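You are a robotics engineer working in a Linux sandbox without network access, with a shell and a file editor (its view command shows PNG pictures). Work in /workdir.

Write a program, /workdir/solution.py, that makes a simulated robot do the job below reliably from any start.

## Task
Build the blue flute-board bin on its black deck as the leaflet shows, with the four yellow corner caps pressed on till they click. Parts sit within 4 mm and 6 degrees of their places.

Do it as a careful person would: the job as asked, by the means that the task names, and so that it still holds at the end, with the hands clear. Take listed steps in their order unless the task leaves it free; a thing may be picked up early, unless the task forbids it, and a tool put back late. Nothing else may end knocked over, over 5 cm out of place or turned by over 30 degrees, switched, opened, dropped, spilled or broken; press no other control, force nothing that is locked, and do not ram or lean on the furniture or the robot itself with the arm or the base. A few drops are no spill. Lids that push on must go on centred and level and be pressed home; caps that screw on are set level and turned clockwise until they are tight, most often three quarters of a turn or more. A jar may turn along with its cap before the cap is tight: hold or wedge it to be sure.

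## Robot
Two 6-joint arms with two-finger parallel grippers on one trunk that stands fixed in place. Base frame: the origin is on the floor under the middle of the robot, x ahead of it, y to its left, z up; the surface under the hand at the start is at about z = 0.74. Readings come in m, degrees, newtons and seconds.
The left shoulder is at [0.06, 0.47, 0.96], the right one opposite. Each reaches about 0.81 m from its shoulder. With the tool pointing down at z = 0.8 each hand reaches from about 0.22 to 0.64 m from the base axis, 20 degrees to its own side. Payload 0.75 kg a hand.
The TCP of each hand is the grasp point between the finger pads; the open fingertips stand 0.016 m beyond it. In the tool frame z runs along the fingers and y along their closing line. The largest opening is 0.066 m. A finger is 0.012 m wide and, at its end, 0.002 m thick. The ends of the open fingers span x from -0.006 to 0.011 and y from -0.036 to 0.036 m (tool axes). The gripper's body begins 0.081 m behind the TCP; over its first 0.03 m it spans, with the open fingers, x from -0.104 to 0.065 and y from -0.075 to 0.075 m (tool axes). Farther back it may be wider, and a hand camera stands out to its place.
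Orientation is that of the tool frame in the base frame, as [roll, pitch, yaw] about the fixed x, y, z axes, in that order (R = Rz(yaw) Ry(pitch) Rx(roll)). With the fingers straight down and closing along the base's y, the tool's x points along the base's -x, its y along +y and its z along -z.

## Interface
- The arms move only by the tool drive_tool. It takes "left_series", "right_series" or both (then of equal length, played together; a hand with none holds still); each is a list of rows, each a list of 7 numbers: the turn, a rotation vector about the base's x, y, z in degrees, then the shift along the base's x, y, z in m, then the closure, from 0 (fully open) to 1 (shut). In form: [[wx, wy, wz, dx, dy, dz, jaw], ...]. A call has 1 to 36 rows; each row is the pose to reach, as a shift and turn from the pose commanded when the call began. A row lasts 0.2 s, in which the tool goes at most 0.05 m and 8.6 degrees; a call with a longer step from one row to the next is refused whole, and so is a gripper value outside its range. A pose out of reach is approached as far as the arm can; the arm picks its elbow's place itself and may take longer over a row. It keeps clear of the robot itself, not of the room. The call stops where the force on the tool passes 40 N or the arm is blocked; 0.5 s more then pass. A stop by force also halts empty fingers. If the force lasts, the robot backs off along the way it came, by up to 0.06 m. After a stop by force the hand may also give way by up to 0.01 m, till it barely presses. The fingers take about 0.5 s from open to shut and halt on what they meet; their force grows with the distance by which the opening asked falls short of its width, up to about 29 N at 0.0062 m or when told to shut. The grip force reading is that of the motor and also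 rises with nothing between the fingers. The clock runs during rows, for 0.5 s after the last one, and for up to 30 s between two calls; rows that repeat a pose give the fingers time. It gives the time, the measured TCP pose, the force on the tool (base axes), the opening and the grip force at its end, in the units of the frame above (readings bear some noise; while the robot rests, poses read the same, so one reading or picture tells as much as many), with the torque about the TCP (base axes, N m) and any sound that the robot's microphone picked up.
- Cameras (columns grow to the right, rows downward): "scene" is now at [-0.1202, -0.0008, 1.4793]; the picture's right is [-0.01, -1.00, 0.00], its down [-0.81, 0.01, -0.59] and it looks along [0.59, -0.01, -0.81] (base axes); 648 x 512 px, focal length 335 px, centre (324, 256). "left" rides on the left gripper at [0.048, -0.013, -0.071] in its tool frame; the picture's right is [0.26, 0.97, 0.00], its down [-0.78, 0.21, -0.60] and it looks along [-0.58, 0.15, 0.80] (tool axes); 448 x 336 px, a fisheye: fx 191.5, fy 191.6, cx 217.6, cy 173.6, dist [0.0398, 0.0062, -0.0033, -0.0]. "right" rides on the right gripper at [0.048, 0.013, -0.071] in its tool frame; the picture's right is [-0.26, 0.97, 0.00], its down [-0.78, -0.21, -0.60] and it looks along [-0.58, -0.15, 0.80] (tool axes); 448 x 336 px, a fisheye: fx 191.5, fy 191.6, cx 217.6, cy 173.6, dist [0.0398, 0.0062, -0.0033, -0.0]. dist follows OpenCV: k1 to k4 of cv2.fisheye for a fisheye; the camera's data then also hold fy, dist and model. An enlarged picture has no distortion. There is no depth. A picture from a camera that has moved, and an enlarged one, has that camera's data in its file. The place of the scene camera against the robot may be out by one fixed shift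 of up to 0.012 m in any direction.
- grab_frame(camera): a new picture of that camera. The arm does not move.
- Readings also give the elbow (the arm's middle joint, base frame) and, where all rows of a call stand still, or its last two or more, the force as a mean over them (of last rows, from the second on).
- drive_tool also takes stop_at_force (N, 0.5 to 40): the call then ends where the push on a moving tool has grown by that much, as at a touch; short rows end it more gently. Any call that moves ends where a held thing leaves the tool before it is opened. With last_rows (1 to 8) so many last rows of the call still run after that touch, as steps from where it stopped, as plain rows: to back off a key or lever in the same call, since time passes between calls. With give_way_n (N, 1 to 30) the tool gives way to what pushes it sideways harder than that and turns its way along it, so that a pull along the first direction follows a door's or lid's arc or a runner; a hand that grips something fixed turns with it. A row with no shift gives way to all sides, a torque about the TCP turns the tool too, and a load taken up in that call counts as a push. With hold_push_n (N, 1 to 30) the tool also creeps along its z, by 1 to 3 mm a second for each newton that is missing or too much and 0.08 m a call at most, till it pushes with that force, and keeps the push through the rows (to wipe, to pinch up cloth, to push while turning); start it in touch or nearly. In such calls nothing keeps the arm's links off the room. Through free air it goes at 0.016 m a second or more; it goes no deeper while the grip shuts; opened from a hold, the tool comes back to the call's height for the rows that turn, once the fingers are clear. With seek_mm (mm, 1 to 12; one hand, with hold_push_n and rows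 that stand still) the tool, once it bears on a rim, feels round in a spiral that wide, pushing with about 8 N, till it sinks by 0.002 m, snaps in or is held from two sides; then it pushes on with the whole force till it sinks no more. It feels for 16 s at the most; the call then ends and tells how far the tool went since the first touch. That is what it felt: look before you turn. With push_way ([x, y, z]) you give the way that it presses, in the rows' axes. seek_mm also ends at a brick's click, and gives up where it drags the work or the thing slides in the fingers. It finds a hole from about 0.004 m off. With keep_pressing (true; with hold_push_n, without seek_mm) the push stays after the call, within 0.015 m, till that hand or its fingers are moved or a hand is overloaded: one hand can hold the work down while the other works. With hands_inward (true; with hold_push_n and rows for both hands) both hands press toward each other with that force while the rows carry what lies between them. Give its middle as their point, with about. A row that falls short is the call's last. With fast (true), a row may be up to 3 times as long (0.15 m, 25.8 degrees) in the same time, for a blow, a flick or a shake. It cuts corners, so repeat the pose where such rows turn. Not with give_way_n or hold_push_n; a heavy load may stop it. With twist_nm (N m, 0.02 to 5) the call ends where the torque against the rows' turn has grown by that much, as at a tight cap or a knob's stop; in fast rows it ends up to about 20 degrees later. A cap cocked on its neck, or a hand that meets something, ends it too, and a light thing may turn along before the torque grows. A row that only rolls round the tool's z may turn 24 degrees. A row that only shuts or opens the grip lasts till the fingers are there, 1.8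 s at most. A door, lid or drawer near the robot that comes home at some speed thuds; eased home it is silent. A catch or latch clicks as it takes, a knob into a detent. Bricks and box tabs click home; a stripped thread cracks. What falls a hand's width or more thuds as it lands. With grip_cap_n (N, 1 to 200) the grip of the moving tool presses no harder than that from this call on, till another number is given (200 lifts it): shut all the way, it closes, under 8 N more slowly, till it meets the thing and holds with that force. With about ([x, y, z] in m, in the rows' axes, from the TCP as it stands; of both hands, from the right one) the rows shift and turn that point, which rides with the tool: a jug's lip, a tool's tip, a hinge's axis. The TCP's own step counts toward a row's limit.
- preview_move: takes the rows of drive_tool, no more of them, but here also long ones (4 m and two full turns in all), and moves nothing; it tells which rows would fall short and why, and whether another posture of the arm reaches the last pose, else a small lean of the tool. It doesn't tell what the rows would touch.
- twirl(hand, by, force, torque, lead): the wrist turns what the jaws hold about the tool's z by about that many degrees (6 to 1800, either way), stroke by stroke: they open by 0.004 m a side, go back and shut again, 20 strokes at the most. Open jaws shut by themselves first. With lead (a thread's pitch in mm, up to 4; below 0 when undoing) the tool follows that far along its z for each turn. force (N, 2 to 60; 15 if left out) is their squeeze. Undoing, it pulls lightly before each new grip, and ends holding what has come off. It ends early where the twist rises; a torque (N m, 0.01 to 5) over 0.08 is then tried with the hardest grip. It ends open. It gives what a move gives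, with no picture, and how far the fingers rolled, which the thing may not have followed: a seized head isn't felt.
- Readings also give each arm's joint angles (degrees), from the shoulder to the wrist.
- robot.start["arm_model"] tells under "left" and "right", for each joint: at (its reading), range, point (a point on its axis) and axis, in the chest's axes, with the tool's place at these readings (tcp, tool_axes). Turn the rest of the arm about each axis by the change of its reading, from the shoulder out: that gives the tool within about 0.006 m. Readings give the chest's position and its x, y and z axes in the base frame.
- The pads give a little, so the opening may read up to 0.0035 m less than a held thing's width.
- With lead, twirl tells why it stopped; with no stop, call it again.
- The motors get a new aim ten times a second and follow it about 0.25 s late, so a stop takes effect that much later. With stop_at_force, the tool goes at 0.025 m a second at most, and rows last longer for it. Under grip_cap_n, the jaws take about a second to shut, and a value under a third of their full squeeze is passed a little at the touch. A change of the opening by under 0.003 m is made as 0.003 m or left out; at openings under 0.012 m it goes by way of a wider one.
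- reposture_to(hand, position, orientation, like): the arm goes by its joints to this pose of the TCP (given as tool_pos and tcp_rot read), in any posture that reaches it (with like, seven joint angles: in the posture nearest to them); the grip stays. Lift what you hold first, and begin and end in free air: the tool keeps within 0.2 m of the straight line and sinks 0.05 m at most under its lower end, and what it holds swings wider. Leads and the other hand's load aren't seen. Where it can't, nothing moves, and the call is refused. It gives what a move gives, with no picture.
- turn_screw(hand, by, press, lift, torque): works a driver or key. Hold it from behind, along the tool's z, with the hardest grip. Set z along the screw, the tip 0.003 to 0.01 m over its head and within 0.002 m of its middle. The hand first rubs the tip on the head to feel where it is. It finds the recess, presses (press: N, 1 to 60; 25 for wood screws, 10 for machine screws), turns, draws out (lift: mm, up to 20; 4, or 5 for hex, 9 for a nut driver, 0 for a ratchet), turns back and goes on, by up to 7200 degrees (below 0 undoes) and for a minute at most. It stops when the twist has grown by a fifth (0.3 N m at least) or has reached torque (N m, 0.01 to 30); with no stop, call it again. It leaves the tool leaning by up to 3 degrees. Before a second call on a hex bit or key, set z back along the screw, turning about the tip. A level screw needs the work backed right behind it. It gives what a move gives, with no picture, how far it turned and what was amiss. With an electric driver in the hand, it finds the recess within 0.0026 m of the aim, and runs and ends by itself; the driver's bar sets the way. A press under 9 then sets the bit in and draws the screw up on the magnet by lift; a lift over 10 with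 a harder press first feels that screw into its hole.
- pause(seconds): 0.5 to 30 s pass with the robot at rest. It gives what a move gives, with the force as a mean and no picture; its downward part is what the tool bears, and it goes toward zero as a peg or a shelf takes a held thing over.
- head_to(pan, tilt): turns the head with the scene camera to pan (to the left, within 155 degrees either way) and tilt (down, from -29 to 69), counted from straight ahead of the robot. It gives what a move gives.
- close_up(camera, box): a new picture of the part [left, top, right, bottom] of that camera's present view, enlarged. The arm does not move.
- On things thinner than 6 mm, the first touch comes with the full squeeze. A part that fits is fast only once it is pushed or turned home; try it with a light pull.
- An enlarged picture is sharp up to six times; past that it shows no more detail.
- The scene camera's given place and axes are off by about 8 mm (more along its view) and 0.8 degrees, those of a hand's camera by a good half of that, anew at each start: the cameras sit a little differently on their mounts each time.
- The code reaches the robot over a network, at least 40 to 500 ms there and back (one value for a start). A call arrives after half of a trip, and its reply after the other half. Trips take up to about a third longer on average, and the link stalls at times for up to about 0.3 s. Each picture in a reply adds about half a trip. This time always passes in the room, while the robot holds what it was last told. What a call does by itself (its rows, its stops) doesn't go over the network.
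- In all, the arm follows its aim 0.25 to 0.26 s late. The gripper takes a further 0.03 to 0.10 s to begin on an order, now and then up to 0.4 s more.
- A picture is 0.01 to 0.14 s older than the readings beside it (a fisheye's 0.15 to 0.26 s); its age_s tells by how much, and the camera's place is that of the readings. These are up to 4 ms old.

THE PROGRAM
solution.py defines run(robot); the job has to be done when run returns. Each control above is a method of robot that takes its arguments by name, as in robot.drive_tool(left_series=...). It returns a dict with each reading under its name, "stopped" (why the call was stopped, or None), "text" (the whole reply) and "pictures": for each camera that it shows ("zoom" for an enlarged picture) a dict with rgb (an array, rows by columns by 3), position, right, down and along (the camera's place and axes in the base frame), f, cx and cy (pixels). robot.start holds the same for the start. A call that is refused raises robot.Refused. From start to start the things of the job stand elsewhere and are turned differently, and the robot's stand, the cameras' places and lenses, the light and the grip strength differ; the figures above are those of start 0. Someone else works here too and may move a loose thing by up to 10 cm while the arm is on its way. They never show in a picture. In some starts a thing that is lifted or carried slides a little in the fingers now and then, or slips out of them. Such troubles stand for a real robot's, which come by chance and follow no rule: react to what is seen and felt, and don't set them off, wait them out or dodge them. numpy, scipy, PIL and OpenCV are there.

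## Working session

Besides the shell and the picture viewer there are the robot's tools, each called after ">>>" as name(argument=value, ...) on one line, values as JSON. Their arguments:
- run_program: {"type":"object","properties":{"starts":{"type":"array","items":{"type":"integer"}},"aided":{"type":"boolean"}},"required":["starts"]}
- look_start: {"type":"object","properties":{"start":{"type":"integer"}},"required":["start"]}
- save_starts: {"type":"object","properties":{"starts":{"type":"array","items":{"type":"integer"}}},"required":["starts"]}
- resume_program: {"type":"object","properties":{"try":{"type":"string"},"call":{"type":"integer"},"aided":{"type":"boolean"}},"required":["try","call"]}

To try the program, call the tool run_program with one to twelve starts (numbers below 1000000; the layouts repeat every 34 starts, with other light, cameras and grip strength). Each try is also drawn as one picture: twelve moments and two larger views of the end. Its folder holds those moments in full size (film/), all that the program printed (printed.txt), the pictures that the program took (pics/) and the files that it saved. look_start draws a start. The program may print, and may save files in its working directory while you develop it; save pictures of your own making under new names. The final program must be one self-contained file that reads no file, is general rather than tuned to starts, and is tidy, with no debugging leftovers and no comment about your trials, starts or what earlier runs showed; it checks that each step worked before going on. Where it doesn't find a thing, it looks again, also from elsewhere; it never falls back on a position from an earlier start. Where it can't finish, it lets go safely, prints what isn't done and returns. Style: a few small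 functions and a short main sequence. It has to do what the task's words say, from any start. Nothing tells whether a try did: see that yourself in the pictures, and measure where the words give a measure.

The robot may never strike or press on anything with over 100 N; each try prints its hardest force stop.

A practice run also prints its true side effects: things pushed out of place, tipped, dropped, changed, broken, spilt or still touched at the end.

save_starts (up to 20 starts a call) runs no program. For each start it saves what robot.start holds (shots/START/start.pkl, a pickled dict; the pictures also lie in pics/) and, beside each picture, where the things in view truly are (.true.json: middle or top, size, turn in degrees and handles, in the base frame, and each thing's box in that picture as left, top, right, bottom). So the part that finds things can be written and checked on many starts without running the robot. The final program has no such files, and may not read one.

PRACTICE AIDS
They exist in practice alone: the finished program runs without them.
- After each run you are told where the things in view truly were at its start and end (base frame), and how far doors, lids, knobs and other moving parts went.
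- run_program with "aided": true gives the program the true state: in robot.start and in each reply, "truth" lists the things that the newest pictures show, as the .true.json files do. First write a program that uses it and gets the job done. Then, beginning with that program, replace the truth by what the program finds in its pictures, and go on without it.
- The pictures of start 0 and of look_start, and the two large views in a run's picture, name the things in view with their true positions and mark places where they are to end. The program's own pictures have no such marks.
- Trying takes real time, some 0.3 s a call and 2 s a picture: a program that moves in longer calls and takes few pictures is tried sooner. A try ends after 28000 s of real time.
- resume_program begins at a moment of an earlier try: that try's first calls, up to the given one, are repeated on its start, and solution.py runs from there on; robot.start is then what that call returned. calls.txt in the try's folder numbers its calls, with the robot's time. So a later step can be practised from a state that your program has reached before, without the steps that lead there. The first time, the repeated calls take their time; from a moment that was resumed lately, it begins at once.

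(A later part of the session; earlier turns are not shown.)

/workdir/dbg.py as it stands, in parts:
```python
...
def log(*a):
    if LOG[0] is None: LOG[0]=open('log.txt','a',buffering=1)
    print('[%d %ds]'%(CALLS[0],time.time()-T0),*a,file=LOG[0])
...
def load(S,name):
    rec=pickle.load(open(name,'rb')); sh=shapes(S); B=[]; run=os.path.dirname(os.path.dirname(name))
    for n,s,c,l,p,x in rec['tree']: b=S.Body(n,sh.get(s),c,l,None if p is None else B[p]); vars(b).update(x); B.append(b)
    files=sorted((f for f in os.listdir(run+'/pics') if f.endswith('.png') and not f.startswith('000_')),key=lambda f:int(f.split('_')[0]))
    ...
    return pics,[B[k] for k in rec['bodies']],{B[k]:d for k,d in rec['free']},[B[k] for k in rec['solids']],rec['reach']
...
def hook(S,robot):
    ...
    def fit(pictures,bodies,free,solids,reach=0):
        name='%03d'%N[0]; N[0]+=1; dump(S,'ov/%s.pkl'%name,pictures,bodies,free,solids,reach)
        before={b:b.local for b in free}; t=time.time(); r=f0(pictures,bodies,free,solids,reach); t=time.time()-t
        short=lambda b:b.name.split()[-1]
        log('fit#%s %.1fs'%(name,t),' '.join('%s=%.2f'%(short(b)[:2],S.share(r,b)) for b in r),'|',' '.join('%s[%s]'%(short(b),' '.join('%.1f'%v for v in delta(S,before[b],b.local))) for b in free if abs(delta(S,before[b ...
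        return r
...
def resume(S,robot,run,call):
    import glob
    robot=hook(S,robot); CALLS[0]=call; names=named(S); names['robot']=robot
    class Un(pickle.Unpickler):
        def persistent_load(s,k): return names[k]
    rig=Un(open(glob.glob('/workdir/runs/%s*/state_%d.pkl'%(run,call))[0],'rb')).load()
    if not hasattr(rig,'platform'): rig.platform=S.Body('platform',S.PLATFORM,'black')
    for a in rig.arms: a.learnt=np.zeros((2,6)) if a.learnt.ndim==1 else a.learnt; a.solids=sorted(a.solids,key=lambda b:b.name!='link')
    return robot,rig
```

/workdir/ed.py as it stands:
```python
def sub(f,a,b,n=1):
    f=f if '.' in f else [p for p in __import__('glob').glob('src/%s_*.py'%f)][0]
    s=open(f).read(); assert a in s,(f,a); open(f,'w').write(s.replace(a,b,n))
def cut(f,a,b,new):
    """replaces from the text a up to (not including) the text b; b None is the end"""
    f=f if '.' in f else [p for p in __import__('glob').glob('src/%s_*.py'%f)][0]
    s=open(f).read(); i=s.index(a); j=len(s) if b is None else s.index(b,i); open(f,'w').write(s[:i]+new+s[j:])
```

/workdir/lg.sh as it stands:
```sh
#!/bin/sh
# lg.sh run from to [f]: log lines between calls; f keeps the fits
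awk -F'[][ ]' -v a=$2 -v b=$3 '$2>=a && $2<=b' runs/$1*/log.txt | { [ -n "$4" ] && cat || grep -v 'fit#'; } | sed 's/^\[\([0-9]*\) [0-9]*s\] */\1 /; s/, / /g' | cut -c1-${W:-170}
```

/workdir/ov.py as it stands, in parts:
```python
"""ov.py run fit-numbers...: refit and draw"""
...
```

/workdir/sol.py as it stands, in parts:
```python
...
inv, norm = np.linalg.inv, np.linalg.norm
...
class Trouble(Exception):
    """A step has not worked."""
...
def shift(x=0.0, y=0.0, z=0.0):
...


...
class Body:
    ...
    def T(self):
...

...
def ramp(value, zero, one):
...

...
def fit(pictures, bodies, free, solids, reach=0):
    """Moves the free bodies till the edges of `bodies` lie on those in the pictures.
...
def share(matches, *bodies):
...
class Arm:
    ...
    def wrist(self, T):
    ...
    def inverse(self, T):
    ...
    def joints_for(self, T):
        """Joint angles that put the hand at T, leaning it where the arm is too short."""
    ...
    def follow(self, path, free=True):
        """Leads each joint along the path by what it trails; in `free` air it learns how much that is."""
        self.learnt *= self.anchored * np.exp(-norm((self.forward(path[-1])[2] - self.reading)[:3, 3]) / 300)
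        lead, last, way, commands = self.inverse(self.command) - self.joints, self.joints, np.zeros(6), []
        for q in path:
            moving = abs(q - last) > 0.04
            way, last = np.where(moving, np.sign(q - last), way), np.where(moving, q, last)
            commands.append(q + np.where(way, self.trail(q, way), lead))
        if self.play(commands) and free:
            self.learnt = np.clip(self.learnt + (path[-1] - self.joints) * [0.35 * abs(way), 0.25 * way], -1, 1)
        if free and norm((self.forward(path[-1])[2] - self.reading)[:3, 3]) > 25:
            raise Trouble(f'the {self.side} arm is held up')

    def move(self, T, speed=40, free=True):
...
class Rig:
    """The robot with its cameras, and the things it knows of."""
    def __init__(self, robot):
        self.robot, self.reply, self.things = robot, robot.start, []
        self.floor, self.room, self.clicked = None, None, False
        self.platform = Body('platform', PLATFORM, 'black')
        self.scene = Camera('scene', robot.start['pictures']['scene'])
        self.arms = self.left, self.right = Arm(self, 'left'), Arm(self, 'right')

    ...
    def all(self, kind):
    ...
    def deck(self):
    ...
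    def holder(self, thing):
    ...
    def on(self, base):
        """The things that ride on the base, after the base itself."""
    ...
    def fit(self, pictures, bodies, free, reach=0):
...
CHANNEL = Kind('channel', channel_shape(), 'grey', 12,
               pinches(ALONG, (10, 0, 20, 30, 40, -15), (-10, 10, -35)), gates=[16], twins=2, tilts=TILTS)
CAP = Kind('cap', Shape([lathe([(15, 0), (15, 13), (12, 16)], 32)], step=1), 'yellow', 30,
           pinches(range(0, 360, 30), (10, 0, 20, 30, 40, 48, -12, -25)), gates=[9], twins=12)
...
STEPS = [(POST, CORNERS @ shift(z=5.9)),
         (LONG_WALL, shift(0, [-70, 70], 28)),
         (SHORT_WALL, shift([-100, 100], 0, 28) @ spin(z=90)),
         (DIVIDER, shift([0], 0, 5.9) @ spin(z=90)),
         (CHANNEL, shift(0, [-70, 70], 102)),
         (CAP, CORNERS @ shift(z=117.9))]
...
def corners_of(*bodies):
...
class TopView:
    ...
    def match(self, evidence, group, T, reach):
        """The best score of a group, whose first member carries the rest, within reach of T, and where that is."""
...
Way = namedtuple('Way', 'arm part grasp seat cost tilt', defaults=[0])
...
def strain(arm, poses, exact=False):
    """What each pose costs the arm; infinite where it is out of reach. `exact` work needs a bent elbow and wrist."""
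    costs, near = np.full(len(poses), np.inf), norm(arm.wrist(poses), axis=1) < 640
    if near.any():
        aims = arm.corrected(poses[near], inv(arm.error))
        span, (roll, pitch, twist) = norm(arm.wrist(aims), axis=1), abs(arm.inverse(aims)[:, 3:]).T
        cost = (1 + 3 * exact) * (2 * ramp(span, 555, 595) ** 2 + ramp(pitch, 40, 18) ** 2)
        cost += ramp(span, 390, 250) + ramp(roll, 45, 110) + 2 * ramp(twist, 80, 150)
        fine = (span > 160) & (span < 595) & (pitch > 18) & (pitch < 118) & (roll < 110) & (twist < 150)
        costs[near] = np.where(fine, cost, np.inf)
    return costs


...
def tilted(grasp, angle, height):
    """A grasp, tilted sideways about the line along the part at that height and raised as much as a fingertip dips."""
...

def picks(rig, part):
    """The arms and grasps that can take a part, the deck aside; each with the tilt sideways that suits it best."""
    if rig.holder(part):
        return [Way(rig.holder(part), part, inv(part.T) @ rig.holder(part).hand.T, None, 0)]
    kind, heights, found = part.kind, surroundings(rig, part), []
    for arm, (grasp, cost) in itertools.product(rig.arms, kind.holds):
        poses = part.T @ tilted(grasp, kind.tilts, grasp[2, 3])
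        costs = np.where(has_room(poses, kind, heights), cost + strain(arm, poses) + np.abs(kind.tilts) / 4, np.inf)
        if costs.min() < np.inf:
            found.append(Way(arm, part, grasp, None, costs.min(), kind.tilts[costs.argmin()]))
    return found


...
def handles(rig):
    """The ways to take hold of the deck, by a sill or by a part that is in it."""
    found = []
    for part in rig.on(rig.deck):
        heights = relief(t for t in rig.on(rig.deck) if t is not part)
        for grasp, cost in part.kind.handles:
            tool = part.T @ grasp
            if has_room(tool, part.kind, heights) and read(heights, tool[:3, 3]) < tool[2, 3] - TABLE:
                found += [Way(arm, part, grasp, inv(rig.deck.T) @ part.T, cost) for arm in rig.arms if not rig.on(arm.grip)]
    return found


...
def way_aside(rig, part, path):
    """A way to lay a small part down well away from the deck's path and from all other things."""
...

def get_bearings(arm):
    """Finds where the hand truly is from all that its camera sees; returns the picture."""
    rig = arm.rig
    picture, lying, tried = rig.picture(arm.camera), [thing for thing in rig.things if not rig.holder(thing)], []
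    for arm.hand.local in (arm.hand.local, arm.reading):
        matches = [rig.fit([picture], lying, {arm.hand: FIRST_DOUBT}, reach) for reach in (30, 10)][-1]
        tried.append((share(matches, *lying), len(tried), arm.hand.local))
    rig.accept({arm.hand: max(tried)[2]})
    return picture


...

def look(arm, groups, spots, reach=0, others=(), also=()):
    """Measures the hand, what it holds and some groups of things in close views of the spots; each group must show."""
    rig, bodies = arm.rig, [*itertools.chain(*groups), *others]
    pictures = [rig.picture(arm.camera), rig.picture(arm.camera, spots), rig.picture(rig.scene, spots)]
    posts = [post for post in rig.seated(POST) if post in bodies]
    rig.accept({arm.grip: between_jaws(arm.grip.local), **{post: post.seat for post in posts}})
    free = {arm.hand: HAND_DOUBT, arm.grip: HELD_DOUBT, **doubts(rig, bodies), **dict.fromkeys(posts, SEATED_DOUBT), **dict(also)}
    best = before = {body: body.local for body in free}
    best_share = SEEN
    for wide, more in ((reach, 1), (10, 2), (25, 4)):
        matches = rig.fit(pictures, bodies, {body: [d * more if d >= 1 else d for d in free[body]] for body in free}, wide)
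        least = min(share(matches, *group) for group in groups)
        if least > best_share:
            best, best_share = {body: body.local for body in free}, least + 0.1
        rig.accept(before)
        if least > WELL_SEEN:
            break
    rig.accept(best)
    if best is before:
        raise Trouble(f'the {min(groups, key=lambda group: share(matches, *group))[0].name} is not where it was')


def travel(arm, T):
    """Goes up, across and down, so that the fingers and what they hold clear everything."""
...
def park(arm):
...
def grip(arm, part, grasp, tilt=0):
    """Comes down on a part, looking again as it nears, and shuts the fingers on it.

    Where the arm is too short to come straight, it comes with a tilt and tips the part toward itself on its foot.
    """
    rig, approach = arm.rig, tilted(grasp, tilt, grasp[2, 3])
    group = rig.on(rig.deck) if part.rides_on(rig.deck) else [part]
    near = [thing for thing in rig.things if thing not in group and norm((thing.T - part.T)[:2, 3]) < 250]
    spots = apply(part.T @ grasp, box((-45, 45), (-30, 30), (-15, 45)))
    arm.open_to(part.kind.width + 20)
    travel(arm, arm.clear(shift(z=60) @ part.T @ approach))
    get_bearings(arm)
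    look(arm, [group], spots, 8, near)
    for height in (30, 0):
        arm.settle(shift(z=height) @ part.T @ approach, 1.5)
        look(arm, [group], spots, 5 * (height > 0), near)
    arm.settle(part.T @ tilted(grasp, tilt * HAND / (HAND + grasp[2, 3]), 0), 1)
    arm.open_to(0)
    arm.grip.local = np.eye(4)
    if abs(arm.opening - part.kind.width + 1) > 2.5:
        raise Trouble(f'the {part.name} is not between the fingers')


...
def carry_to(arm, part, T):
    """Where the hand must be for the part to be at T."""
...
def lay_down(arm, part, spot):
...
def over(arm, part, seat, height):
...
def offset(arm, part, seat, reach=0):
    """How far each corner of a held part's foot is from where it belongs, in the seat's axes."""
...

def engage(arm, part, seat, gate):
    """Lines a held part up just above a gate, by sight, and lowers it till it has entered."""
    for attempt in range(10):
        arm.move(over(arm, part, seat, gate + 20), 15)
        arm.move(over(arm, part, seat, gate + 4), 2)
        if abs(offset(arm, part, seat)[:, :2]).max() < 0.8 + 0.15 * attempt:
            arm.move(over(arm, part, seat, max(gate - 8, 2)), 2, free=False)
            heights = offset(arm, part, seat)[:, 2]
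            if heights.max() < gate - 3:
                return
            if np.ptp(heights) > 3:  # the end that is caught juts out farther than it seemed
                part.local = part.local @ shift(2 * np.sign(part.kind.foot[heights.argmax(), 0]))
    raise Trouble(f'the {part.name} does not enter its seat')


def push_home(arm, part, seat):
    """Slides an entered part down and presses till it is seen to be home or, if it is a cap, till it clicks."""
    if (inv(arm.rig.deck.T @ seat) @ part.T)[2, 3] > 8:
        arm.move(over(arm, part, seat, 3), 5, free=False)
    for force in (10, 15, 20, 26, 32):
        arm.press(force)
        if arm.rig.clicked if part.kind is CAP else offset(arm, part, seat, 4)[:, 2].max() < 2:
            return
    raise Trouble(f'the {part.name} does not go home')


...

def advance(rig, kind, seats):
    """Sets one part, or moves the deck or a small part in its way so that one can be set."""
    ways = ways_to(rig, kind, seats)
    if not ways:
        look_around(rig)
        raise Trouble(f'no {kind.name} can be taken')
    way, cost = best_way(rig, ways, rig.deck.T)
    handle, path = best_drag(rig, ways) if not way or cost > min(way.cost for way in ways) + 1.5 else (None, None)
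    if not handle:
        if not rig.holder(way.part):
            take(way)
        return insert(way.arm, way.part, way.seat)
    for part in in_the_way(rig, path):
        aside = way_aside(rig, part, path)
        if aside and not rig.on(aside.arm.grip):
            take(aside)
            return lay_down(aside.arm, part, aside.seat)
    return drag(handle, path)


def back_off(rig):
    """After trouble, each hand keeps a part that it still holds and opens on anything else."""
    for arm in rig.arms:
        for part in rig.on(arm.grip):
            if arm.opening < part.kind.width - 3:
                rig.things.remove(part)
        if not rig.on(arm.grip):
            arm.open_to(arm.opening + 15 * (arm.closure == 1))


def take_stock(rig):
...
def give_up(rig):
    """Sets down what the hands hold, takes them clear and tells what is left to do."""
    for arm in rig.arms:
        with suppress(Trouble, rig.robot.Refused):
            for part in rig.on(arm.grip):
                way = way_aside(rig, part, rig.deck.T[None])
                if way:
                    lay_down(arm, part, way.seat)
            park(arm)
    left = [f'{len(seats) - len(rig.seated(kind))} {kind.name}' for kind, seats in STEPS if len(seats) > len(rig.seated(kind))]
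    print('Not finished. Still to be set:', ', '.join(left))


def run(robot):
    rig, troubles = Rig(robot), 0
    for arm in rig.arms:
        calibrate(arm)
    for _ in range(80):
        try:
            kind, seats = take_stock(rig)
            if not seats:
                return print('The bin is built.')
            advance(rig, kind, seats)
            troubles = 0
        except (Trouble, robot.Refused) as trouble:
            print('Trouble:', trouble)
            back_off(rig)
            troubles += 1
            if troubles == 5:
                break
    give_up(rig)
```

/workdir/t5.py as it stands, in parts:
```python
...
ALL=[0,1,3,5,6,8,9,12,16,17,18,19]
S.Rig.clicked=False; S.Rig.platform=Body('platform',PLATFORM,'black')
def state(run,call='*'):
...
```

View /workdir/v/m.png

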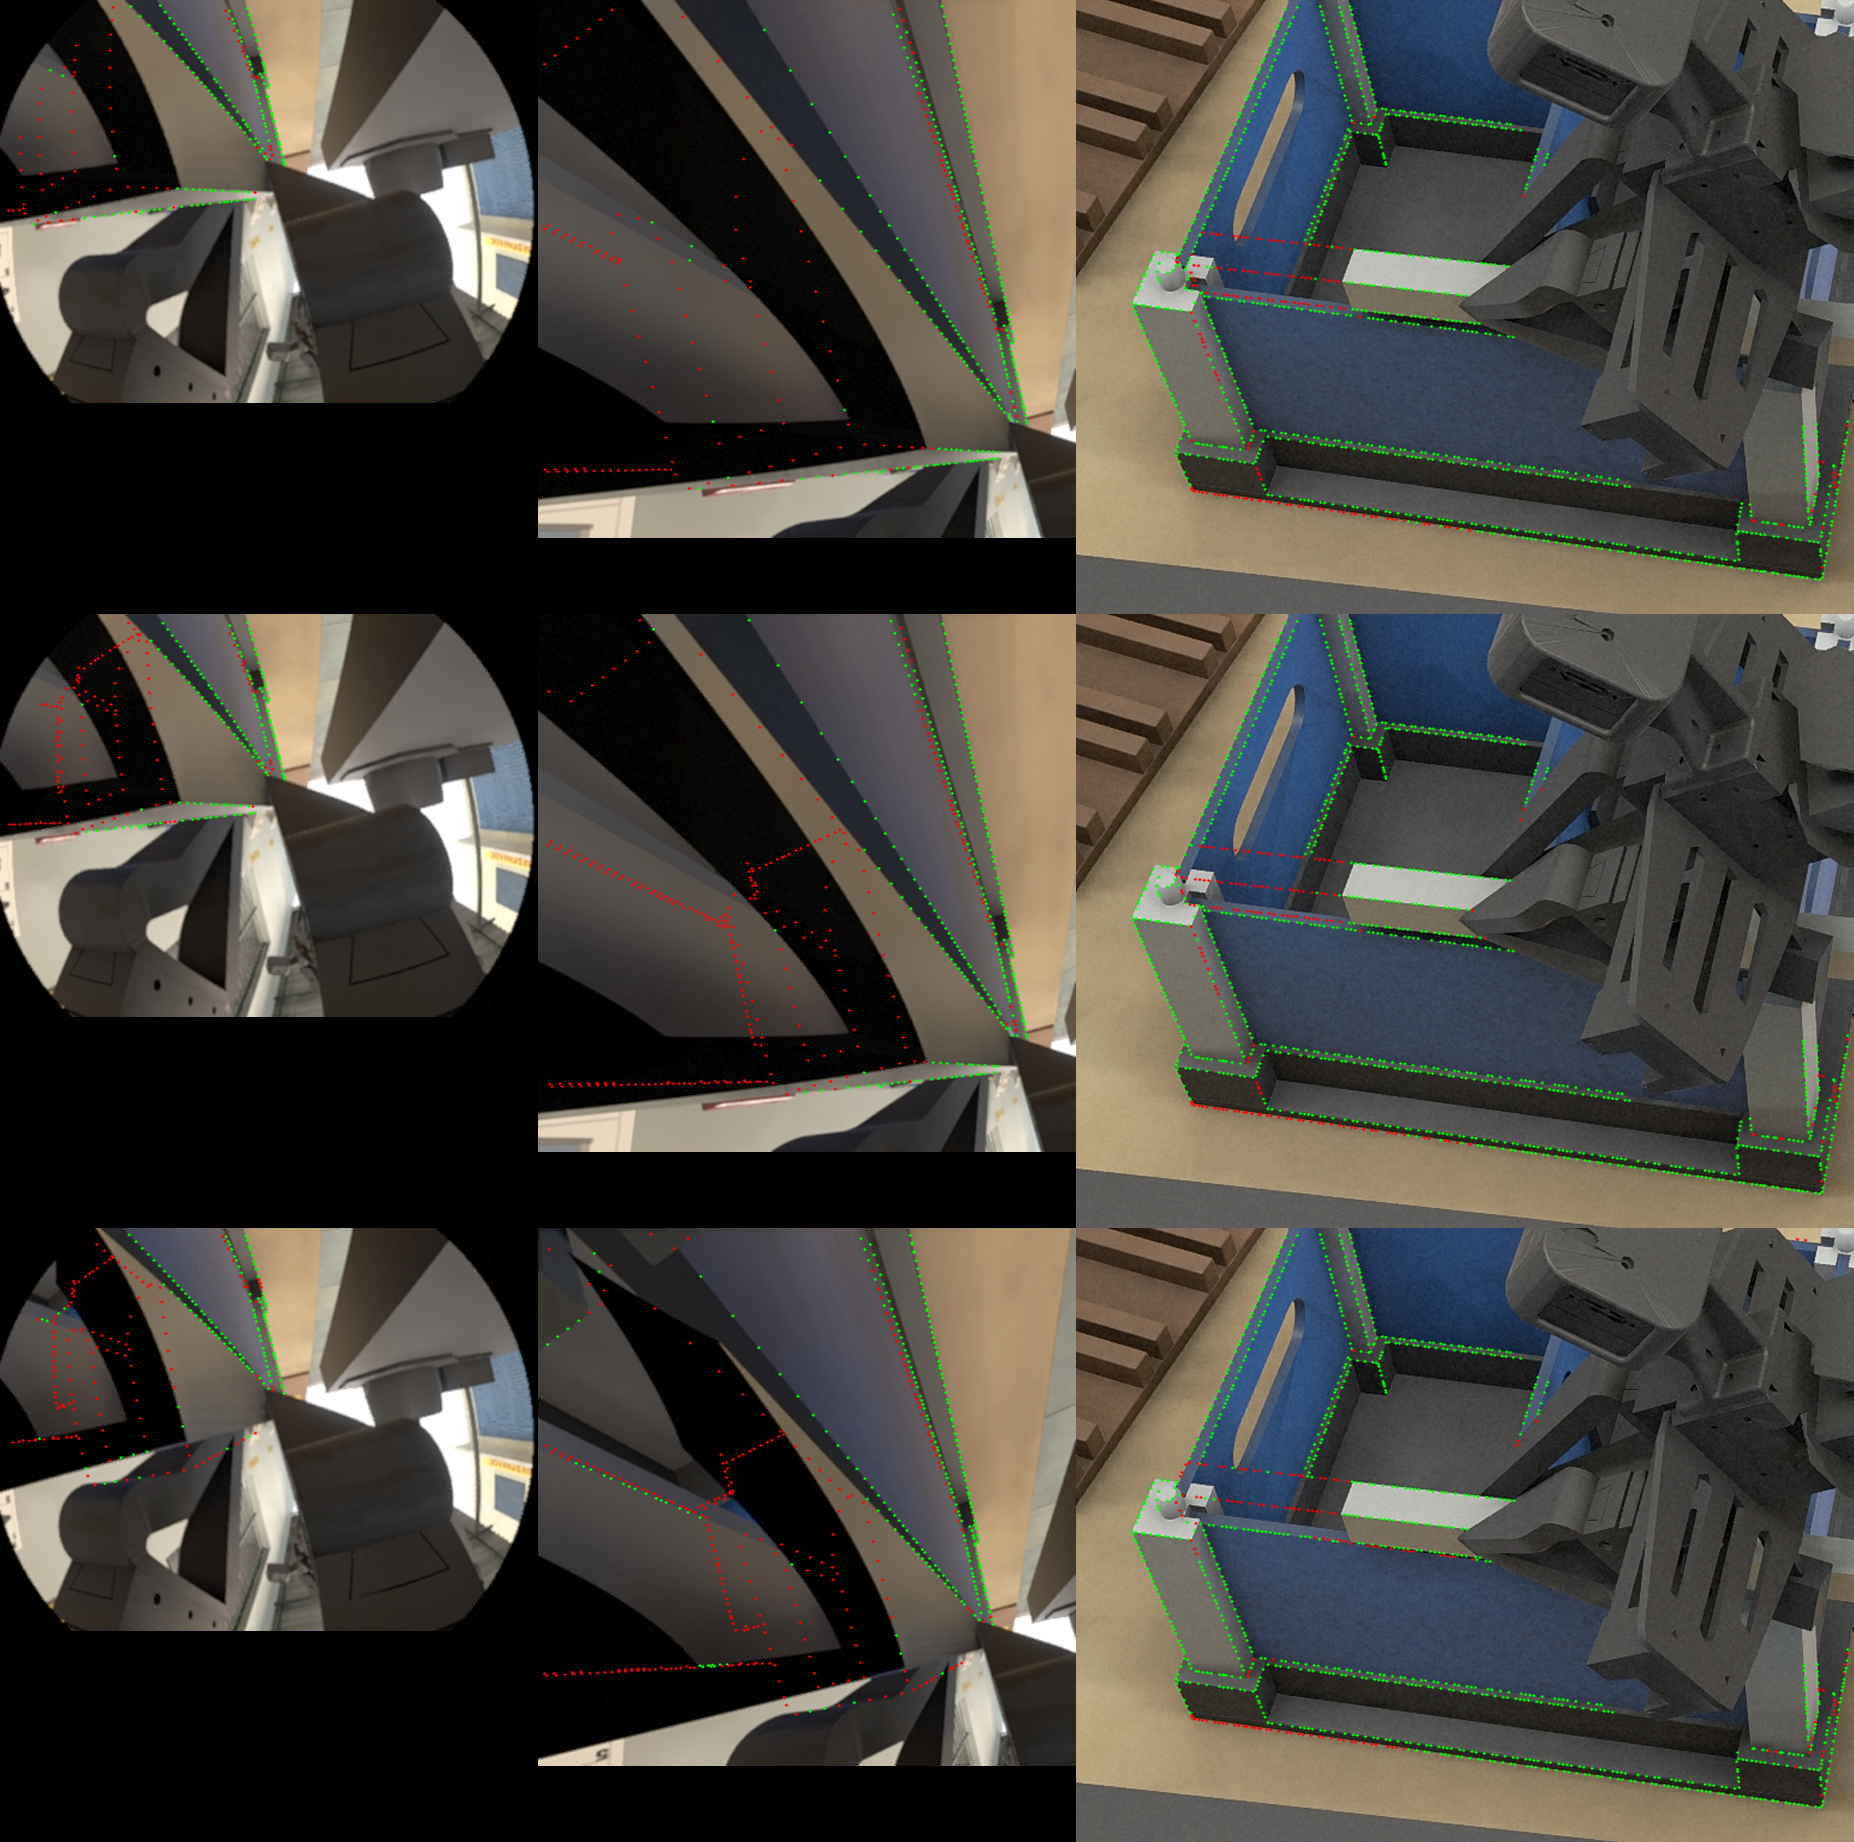

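```bash
cd /workdir && W=200 ./lg.sh 031_start8 665 687 f | sed 's/ [a-z][a-z]=0.00//g' | grep -v "ra=" | cut -c1-170; python3 ov.py 031_start8 235 236 x0.6 | cut -c1-60
```

```text
665 TAKE right channel (494,-105,5) lean 40 head 5 tilt 0 cost 3.1
669 fit#229 0.1s st=0.72 ca=0.44 ca=0.33 ca=0.45 ch=0.80 | hand[4.3 -7.3 1.4 1.7 1.3 -0.1]
669 fit#230 0.1s st=0.72 ca=0.44 ca=0.33 ca=0.45 ch=0.80 | 
669 fit#231 0.1s st=0.72 ca=0.44 ca=0.33 ca=0.45 ch=0.80 | hand[7.0 -8.0 -2.0 0.2 2.2 -0.9]
669 fit#232 0.1s st=0.71 ca=0.44 ca=0.33 ca=0.45 ch=0.80 | 
672 fit#233 0.2s ch=0.89 st=0.75 ca=0.68 ca=0.75 ca=0.70 | 
677 fit#234 0.3s ch=0.46 st=0.89 ca=0.59 ca=0.75 ca=0.72 | hand[-0.2 -2.7 -0.6 0.6 0.2 0.3] channel[-1.4 4.0 0.2 -0.0 0.0 -0.1] cap[-1.2 0.3 -0.0 0.0 -0.0 -0.0]
677 fit#235 0.4s ch=0.49 st=0.91 ca=0.57 ca=0.82 ca=0.70 | hand[1.1 -5.9 -3.0 0.4 0.2 0.6] channel[1.5 0.6 -0.1 -0.0 -0.0 -0.1] stand[4.5 0.1 0.0 0.0 0.0 -0.3] cap[-0.6 -
677 fit#236 0.4s ch=0.49 st=0.90 ca=0.57 ca=0.79 ca=0.71 | hand[1.1 -5.9 -3.0 0.4 0.2 0.6] channel[1.0 0.6 -0.1 -0.0 -0.0 -0.1] stand[4.5 0.0 0.1 0.0 0.0 -0.3] cap[-0.7 -
681 fit#237 0.2s ch=0.77 st=0.86 ca=0.64 ca=0.78 ca=0.74 | 
687 fit#238 0.1s ch=0.67 | hand[0.3 -0.7 -0.2 -0.1 0.0 -0.1] grip[1.1 -0.2 -0.2 0.0 0.3 -0.5]
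687 INSERT channel (0,-70,180) joints [71 61 47 19 32 -29]
235 0.30s [('channel', 0.49), ('stand', 0.91), ('post', 0.0)
236 0.22s [('channel', 0.49), ('stand', 0.9), ('post', 0.0),
```

View /workdir/v/m.png

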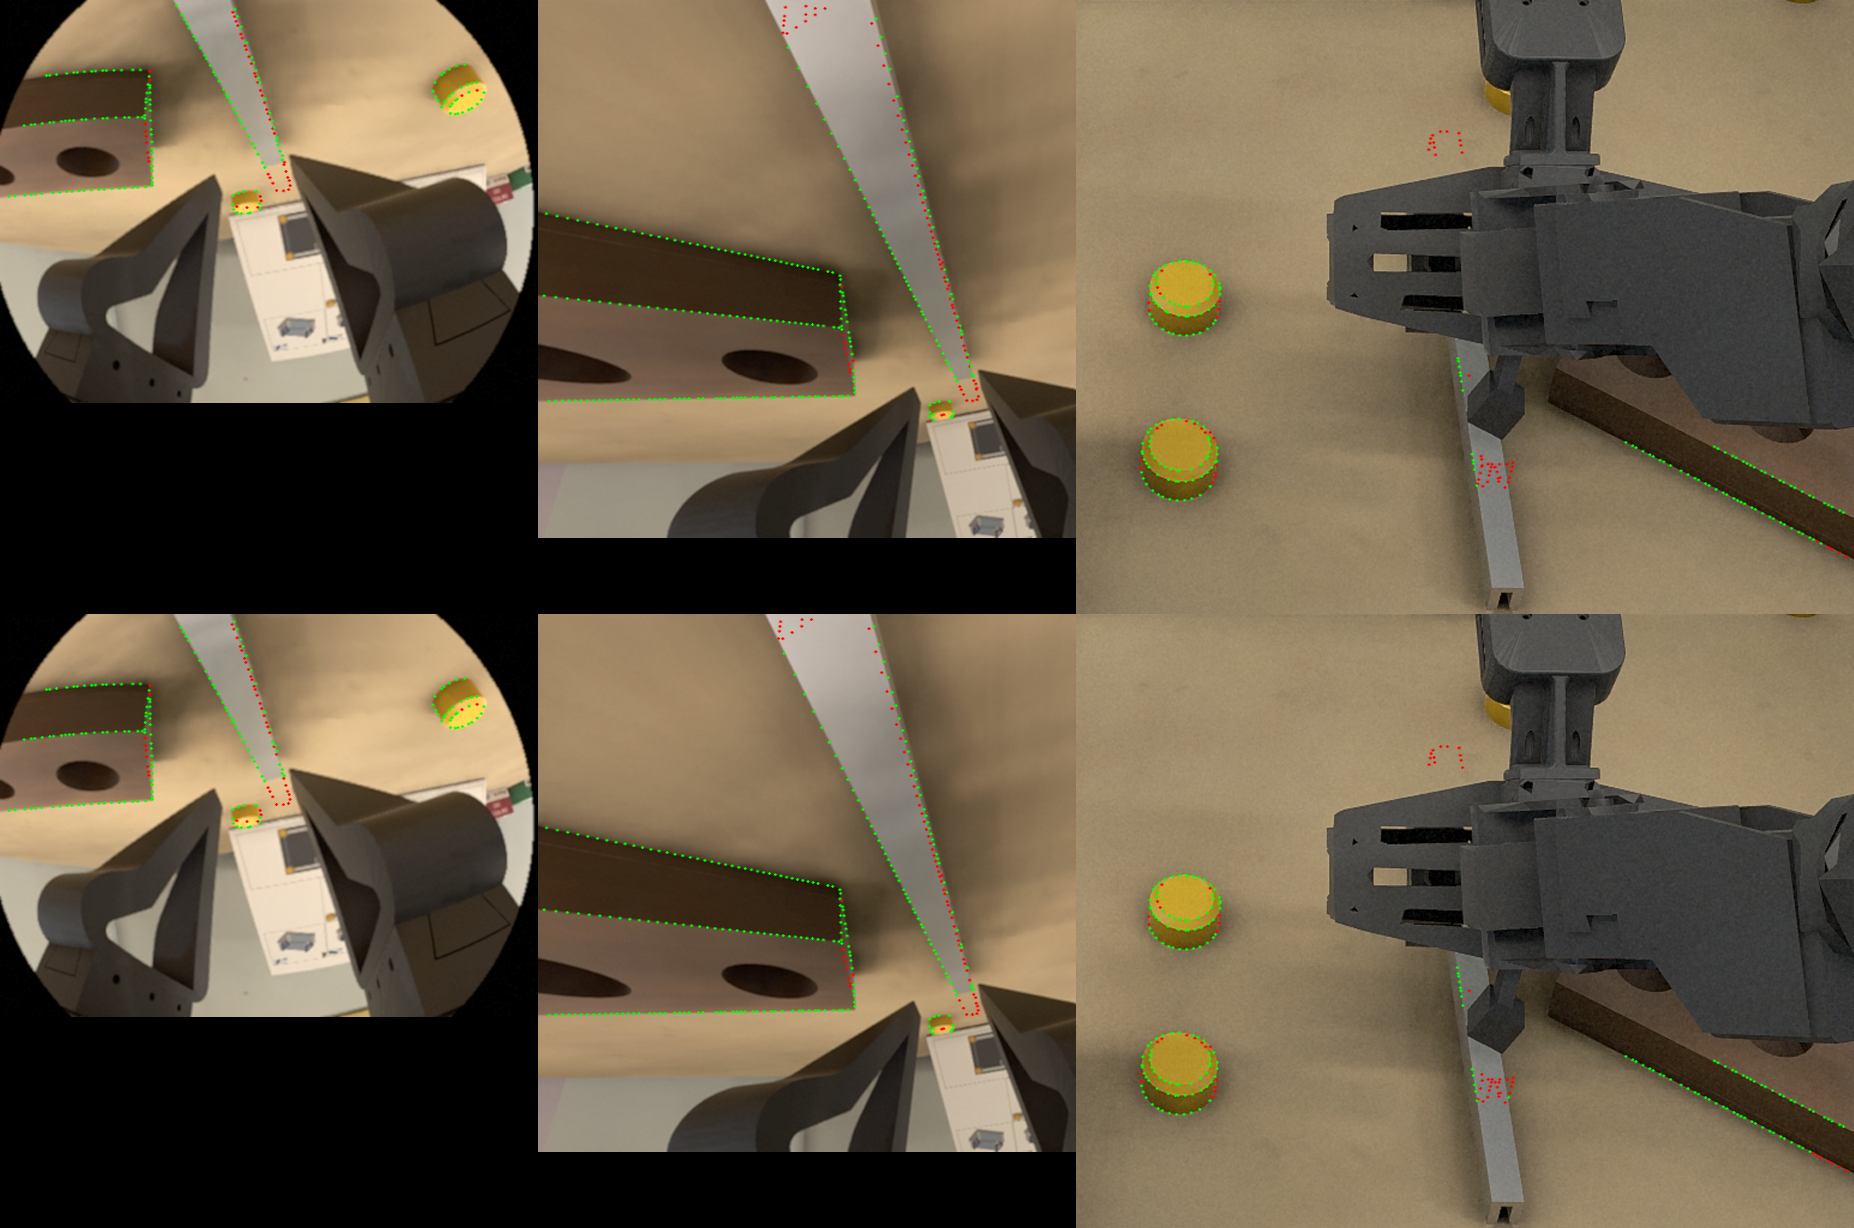

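```bash
cd /workdir && cat > sh1.py <<'E'
import sys,glob,re,numpy as np
R={}
for run in sys.argv[1:]:
  for f in sorted(glob.glob(f'runs/{run}*/log.txt')):
    cur=None
    for l in open(f):
        m=re.match(r'\[(\d+) \d+s\] TAKE \w+ (channel|cap)',l)
        if m: cur={}; R.setdefault(m[2],[]).append((f[5:-8].replace('_start','/'),m[1],cur)); continue
        if 'INSERT' in l or 'SURVEY' in l: cur=None
        m=re.match(r'\[(\d+) \d+s\] fit#\d+ \S+ (ch|ca)=(\S+)',l)
        if m and cur is not None: cur[m[1]]=max(cur.get(m[1],0),float(m[3]))
for k,v in R.items():
    A=np.array([list(c.values()) for _,_,c in v if len(c)==4]); print(k,len(A),'min',A.min(0),'p10',np.percentile(A,10,axis=0).round(2),'med',np.median(A,0))
    print([(a,b,list(c.values())) for a,b,c in v if c and min(c.values())<0.56])
E
python3 sh1.py 029 031
```

```text
channel 21 min [0.71 0.49 0.61 0.4 ] p10 [0.8  0.72 0.7  0.79] med [0.91 0.85 0.85 0.89]
[('029/17', '1164', [0.96, 0]), ('029/6', '679', [0.96, 0.91, 0.86, 0.4]), ('029/6', '809', [0.4]), ('029/6', '833', [0.41]), ('029/6', '857', [0.4]), ('031/4', '796', [0.96, 0.03]), ('031/7', '754', [0.93, 0.01]), ('031/8', '665', [0.89, 0.49, 0.77, 0.67])]
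cap 35 min [0.73 0.53 0.67 0.72] p10 [0.77 0.71 0.75 0.78] med [0.84 0.78 0.81 0.83]
[('031/7', '1067', [0.87, 0.53, 0.83, 0.88])]
```

```bash
cd /workdir && cat > sl.py <<'E'
"""sl.py runs...: jumps of the grip in the fits of each carry"""
import sys,glob,re,numpy as np
for run in sys.argv[1:]:
  for f in sorted(glob.glob(f'runs/{run}*/log.txt')):
    out=[]; n=0; phase=''; seen={}
    for l in open(f):
        m=re.match(r'\[(\d+) \d+s\] TAKE \w+ (.*?) \(.*lean (\d+)',l)
        if m: name=m[2]+m[3]; n+=1; phase='lift'
        if 'INSERT' in l: phase='carry'
        m=re.match(r'\[(\d+) .*fit#.* grip\[(.*?)\]',l)
        if m:
            g=np.array(m[2].split(),float)
            if np.hypot(g[0],g[2])>3.5 and phase: seen[m[1]]='%s %s %s %s'%(m[1],name,phase,g[[0,2,4]].tolist())
        if ' offset ' in l: phase=''
        if 'left the tool' in l: seen[l]='DROP '+l.split()[0]+name
    print(f[5:-8],n,list(seen.values()))
E
python3 sl.py 028 029 031
```

```text
028_start0 12 ['648 short wall30 carry [-5.0, 3.1, 0.0]']
028_start1 15 []
028_start3 3 []
028_start5 15 ['35 post45 lift [4.6, -4.7, 0.1]']
029_start0 16 []
029_start17 16 ['1549 cap30 lift [-2.3, -5.5, -0.3]']
029_start2 15 ['207 post10 carry [0.2, -5.6, 0.3]']
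029_start3 15 []
029_start6 15 ['428 short wall10 carry [0.9, 5.5, -0.0]', 'DROP [703channel30', '706 channel30 lift [4.5, 7.5, 3.5]']
029_start9 7 []
031_start12 15 ['357 post30 lift [5.2, 4.9, -2.3]']
031_start15 15 ['79 post30 lift [5.6, 7.2, -1.5]', '86 post30 carry [2.7, 4.5, -1.3]']
031_start4 16 []
031_start7 16 []
031_start8 10 ['501 short wall10 carry [1.3, 4.7, -0.5]']
031_start9 15 []
```

```bash
cd /workdir && W=150 ./lg.sh 031_start15 1095 1135 | grep -v says; python3 - <<'E'
import pickle,numpy as np
s=pickle.load(open('shots/0/start.pkl','rb')); print(s['arm_model']['left']['range'],s['arm_model']['left']['at'])
from t5 import *
rig=state('031_start15',1119) if glob.glob('runs/031_start15/state_1119.pkl') else None
print(sorted(int(f.split('_')[-1][:-4]) for f in glob.glob('runs/031_start15/state_*'))[-6:])
E
```

```text
1117 TROUBLE the left arm is held up
1119 TROUBLE the left arm is held up
1125 SURVEY
1128 DIFFERS ['cap(283,578,12) e[-0.0 -23.0 -3.0] a0 tilt34']
1128 INSERT cap (-100,-70,90) joints [-29 42 73 -17 47 50]
1134 offset [-5.2 14.6 54.4 0.2 3.2 1.8] grip [-0.3 -0.2 0.2] lean [0.0 -0.5] Fz -0.7
[[-175.0, 175.0], [-104.0, 70.0], [0.0, 0.0], [2.0, 178.0], [-175.0, 175.0], [-105.0, 126.0], [-175.0, 175.0]] [51.52, 15.1, 0.0, 70.22, 0.15, 95.4, 51.38]
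[1023, 1086, 1125, 1159, 1190, 1243]
```

```bash
cd /workdir && W=150 ./lg.sh 031_start15 1086 1113 | grep -v says; python3 - <<'E'
from t5 import *
rig=state('031_start15',1086)
for p in rig.all(CAP):
    if p.seat is None:
        for w in sorted(picks(rig,p),key=lambda w:w.cost)[:3]: print(TR.way(w),w.arm.joints_for(p.T@w.grasp).round())
E
grep -h "out of reach" runs/0{28,29,31}*/log.txt | sed 's/.*(row [0-9]*: //; s/; short.*//' | sort | uniq -c
```

```text
1086 SURVEY
1089 TAKE left cap (338,-88,3) lean 30 head 3 tilt 0 cost 3.3
right cap (398,-273,3) lean 10 head -27 tilt 0 cost 0.4 [ 32.  38. 105. -11.  30.  69.]
right cap (398,-273,3) lean 10 head 93 tilt 0 cost 0.5 [ 23.  39. 104.  23.  34. -89.]
right cap (398,-273,3) lean 10 head 63 tilt 0 cost 0.6 [ 25.  38. 107.  21.  27. -57.]
right cap (338,-88,3) lean 10 head 3 tilt 0 cost 0.0 [55. 48. 85. -8. 39. 58.]
right cap (338,-88,3) lean 10 head 93 tilt 0 cost 0.0 [ 49.  48.  86.  17.  38. -56.]
right cap (338,-88,3) lean 10 head 33 tilt 0 cost 0.1 [54. 47. 88. -1. 34. 21.]
      7 joint 2 at its end (1 is at the shoulder)
      8 the arm would meet the robot's body
```

```bash
cd /workdir && cat > t14.py <<'E'
"""margin of the best slid hypothesis of a channel in recorded looks"""
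from t5 import *
import re
def margin(pics,part,solids):
    here=part.local; sc={}
    for x in range(-90,91,15):
        part.local=here@shift(x); h,c=fit(pics,[part],{part:(6,.3,.3,.1,.1,.1)},solids)[part]; sc[x]=(h,c,(inv(here)@part.local)[0,3])
    part.local=here; h0,c0,_=sc[0]; far={x:v for x,v in sc.items() if abs(v[2])>10}
    x=max(far,key=lambda x:2*far[x][0]-far[x][1]); h,c,d=far[x]
    return round(((2*h-c)-(2*h0-c0))/c0,2),round(d)
for run in sys.argv[1:]:
  for f in sorted(glob.glob(f'runs/{run}*/log.txt')):
    last={}; n=9
    for l in open(f):
        if 'TAKE' in l: n=0
        m=re.match(r'\[(\d+) \d+s\] fit#(\d+) \S+ ch=',l)
        if m and (m[1] in last or n<5): n+=m[1] not in last; last[m[1]]=m[2]
    out=[]
    for call,k in last.items():
        pics,bodies,free,solids,reach=dbg.load(S,f[:-7]+'ov/%s.pkl'%k); r=fit(pics,bodies,free,solids,reach)
        if share(r,bodies[0])>.42: out.append('%s:%.2f@%d'%(call,*margin(pics,bodies[0],solids)))
    print(f[5:-8],' '.join(out),flush=True)
E
(python3 t14.py 031_start8 031_start4 031_start7 031_start9 029_start0 > v/a.txt 2>&1 & python3 t14.py 031_start1 029_start17 029_start2 029_start3 > v/b.txt 2>&1; wait); cat v/a.txt v/b.txt
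```

```text
031_start8 672:-0.21@-14 677:0.19@-55 681:0.28@-53 687:0.06@-16 694:0.34@-52
031_start4 676:-0.07@-15 680:-0.10@-15 686:-0.05@-16 693:-0.03@-15 700:-0.19@-15 803:-0.11@-13 823:-0.11@-12 829:-0.08@-11 834:-0.13@-12 843:-0.19@-30 850:-0.18@-21
031_start7 761:-0.13@15 781:-0.15@14 786:-0.13@-15 791:-0.18@-15 798:-0.23@-30 805:-0.11@-13 888:-0.13@14 893:-0.09@14 897:-0.12@15 906:-0.20@15 913:-0.25@30
031_start9 729:-0.16@15 735:-0.14@-15 739:-0.14@-15 745:-0.12@-15 752:-0.14@-15 864:-0.20@-14 869:-0.21@-19 873:-0.14@-12 879:-0.22@-12 886:-0.12@-20
029_start0 730:-0.14@-16 735:-0.10@-14 742:-0.13@-17 750:-0.20@15 756:-0.15@15 813:-0.17@-13 819:-0.12@-12 823:-0.11@11 832:-0.22@-75 839:-0.18@-17 898:-0.25@18 904:-0.11@13 909:-0.10@12 914:-0.13@12 918:-0.09@13
031_start12 813:-0.13@13 819:-0.18@-15 823:-0.16@-14 832:-0.23@-30 839:-0.07@-16 913:-0.14@17 918:-0.13@15 922:-0.17@-14 928:-0.14@-15 935:-0.21@-16
031_start15 821:-0.12@15 825:-0.14@14 829:-0.16@16 838:-0.16@14 845:-0.16@15 911:-0.07@-15 915:-0.05@-15 920:-0.03@11 926:-0.15@-15 933:-0.22@-15
029_start17 1171:-0.11@-15 1190:-0.09@12 1194:-0.10@16 1199:-0.10@12 1208:-0.20@-15 1214:-0.13@-14 1301:-0.14@-15 1306:-0.17@15 1310:-0.30@30 1319:-0.44@-12 1325:-0.55@31
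029_start2 673:-0.18@-15 680:-0.16@15 687:-0.08@15 696:-0.10@15 703:-0.29@26 758:-0.16@12 763:-0.13@12 767:-0.11@12 774:-0.11@14 780:-0.22@15
029_start3 751:-0.18@-16 755:-0.11@15 759:-0.08@15 767:-0.17@16 774:-0.23@16 804:-0.16@13 808:-0.30@-15 812:-0.34@-16 821:-0.51@-30 828:-0.42@-13
```

```bash
cd /workdir && cat > e1.py <<'E'
from ed import *
sub('c',"[:3, 3]) > 25:","[:3, 3]) > 40:")
sub('c',"self.floor, self.room, self.clicked = None, None, False","self.floor, self.room, self.clicked, self.failed = None, None, False, []")
sub('g',"""        span, (roll, pitch, twist) = norm(arm.wrist(aims), axis=1), abs(arm.inverse(aims)[:, 3:]).T
        cost = (1 + 3 * exact) * (2 * ramp(span, 555, 595) ** 2 + ramp(pitch, 40, 18) ** 2)
""","""        span, (_, rise, _, roll, pitch, twist) = norm(arm.wrist(aims), axis=1), abs(arm.inverse(aims)).T
        cost = (1 + 3 * exact) * (2 * ramp(span, 555, 595) ** 2 + ramp(pitch, 40, 18) ** 2 + 2 * ramp(rise, 64, 69) ** 2)
""")
sub('g',"(span < 595) & (pitch > 18)","(span < 595) & (rise < 69) & (pitch > 18)")
sub('g','''def picks(rig, part):''','''def grudge(arm, grasp):
    """An extra cost for a grasp that has just led to trouble."""
    return 2 * sum(way.arm is arm and way.grasp is grasp for way in arm.rig.failed)


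def picks(rig, part):''')
sub('g',"Way(arm, part, grasp, None, costs.min(), kind.tilts","Way(arm, part, grasp, None, costs.min() + grudge(arm, grasp), kind.tilts")
sub('g',"found += [Way(arm, part, grasp, inv(rig.deck.T) @ part.T, cost) for arm in rig.arms if not rig.on(arm.grip)]","found += [Way(arm, part, grasp, inv(rig.deck.T) @ part.T, cost + 2 * grudge(arm, grasp))\n                          for arm in rig.arms if not rig.on(arm.grip)]")
sub('g',"                          for arm in rig.arms if not rig.on(arm.grip)]","                          for arm in rig.arms if not rig.on(arm.grip)]")
sub('h','''def look(arm, groups''','''def check_ends(rig, pictures, part):
    """A channel that has slid lengthwise still lies on its old edges, so other places along them are tried too."""
    here, tried = part.local, []
    for x in (0, *range(-90, 91, 15)):
        part.local = here @ shift(x)
        hits, count = rig.fit(pictures, [part], {part: (6, 0.3, 0.3, 0.1, 0.1, 0.1)})[part]
        tried.append((2 * hits - count * (1 if tried else 0.9), -len(tried), part.local))
    _, number, best = max(tried)
    part.local = best if number else here
    if norm((part.local - here)[:3, 3]) > 10:
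        raise Trouble(f'the {part.name} has slid')


def look(arm, groups''')
sub('h',"""[0].name} is not where it was')
""","""[0].name} is not where it was')
    if reach > 4 and bodies[0].kind is CHANNEL:
        check_ends(rig, pictures, bodies[0])
""")
cut('h','def engage(','def push_home','''def lower(arm, part, seat, gate):
    """Lowers a part into a gate, sliding off an end that catches; tells whether it has entered."""
    arm.move(over(arm, part, seat, max(gate - 8, 2)), 2, free=False)
    heights = offset(arm, part, seat)[:, 2]
    if heights.min() + 3 < gate - 3 < heights.max():
        aside = -4 * np.sign(part.kind.foot[heights.argmax(), 0]) * part.T[:3, 0] * [1, 1, 0]
        arm.move(shift(*aside) @ arm.hand.T, 1, free=False)
        arm.move(shift(z=-8) @ arm.hand.T, 2, free=False)
        heights = offset(arm, part, seat)[:, 2]
    return heights.max() < gate - 3


def engage(arm, part, seat, gate):
    """Lines a held part up just above a gate, by sight, till it enters."""
    for attempt in range(10):
        arm.move(over(arm, part, seat, gate + 20), 15)
        arm.move(over(arm, part, seat, gate + 4), 2)
        if abs(offset(arm, part, seat)[:, :2]).max() < 0.8 + 0.15 * attempt and lower(arm, part, seat, gate):
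            return
    raise Trouble(f'the {part.name} does not enter its seat')


''')
sub('h','''    get_bearings(arm)
    look(arm, [[part]], corners_of(part), 6)
    arm.move(carry_to(arm, part, spot @ shift(z=8)), 8)
    arm.move(carry_to(arm, part, spot @ shift(z=-6)), 2, free=False)
''','''    get_bearings(arm)
    arm.move(carry_to(arm, part, spot @ shift(z=8)), 4, free=False)
    arm.move(carry_to(arm, part, spot @ shift(z=-6)), 2, free=False)
''')
sub('h',"    rig, approach = arm.rig, tilted(grasp, tilt, grasp[2, 3])\n","    rig, approach = arm.rig, tilted(grasp, tilt, grasp[2, 3])\n    rig.failed.append(Way(arm, part, grasp, None, 0))\n")
sub('i','''def advance(rig, kind, seats):
    """Sets one part, or moves the deck or a small part in its way so that one can be set."""
''','''def put_away(rig, kinds):
    """Lays down what the hands hold of these kinds."""
    for part in [part for part in rig.things if rig.holder(part) and part.kind in kinds]:
        rig.holder(part).grip.local = np.eye(4)
        way = way_aside(rig, part, rig.deck.T[None])
        if way:
            lay_down(way.arm, part, way.seat)
            take_stock(rig)


def advance(rig, kind, seats):
    """Sets one part, or moves the deck or a small part in its way so that one can be set."""
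    put_away(rig, (CHANNEL, CAP))
''')
cut('i','''    for arm in rig.arms:
        with suppress(Trouble''','    left = [','''    with suppress(Trouble, rig.robot.Refused):
        put_away(rig, [kind for kind, _ in STEPS])
        for arm in rig.arms:
            park(arm)
''')
sub('i',"            troubles = 0\n","            troubles, rig.failed = 0, []\n")
sub('dbg.py',"    return robot,rig","    rig.failed=getattr(rig,'failed',[])\n    return robot,rig")
sub('t5.py',"S.Rig.clicked=False;","S.Rig.clicked=False; S.Rig.failed=[];")
sub('dbg.py',"        log('fit#%s","        if not(len(bodies)==1 and list(free)==list(bodies)): log('fit#%s")
E
python3 e1.py && sed -i 's/^                          for arm in rig.arms if not rig.on(arm.grip)\]/                          for arm in rig.arms if not rig.on(arm.grip)]/' src/g_planning.py && sh build.sh && python3 -c "import sol" && grep -n -A2 "2 \* grudge" sol.py && python3 t12.py | cut -c1-150
```

```text
1034:                found += [Way(arm, part, grasp, inv(rig.deck.T) @ part.T, cost + 2 * grudge(arm, grasp))
1035-                          for arm in rig.arms if not rig.on(arm.grip)]
1036-    return found
0 post(603,-93,-101) c3.6 l45 t0 | cap(568,51,-56) c3.5 l40 t0
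1 
2 chann(621,-188,-91) c5.3 l20 t12
3 
4 
5 post(677,-114,-96) c99.0 l180 t0 | long (702,399,-81) c6.4 l10 t18 | cap(644,130,80) c99.0 l180 t0
6 cap(212,-315,16) c3.0 l25 t0
7 chann(284,-353,-85) c2.3 l0 t0
8 cap(725,-267,-138) c99.0 l180 t0
9 cap(702,-181,-144) c99.0 l180 t0
10 
11 chann(307,-392,42) c2.2 l0 t0 | cap(526,-5,107) c5.3 l48 t0
12 post(657,-145,16) c2.8 l45 t0
13 post(569,25,-81) c5.5 l60 t0 | cap(660,-235,-162) c2.1 l30 t0
14 
15 post(676,-177,14) c2.8 l45 t0
16 cap(653,163,77) c4.4 l40 t0
17 chann(605,-88,-82) c9.4 l20 t26 | cap(626,120,37) c4.0 l40 t0
18 cap(658,-166,-176) c4.6 l40 t0
19 long (654,420,-84) c2.2 l10 t6 | cap(710,-358,-39) c3.5 l40 t0
```

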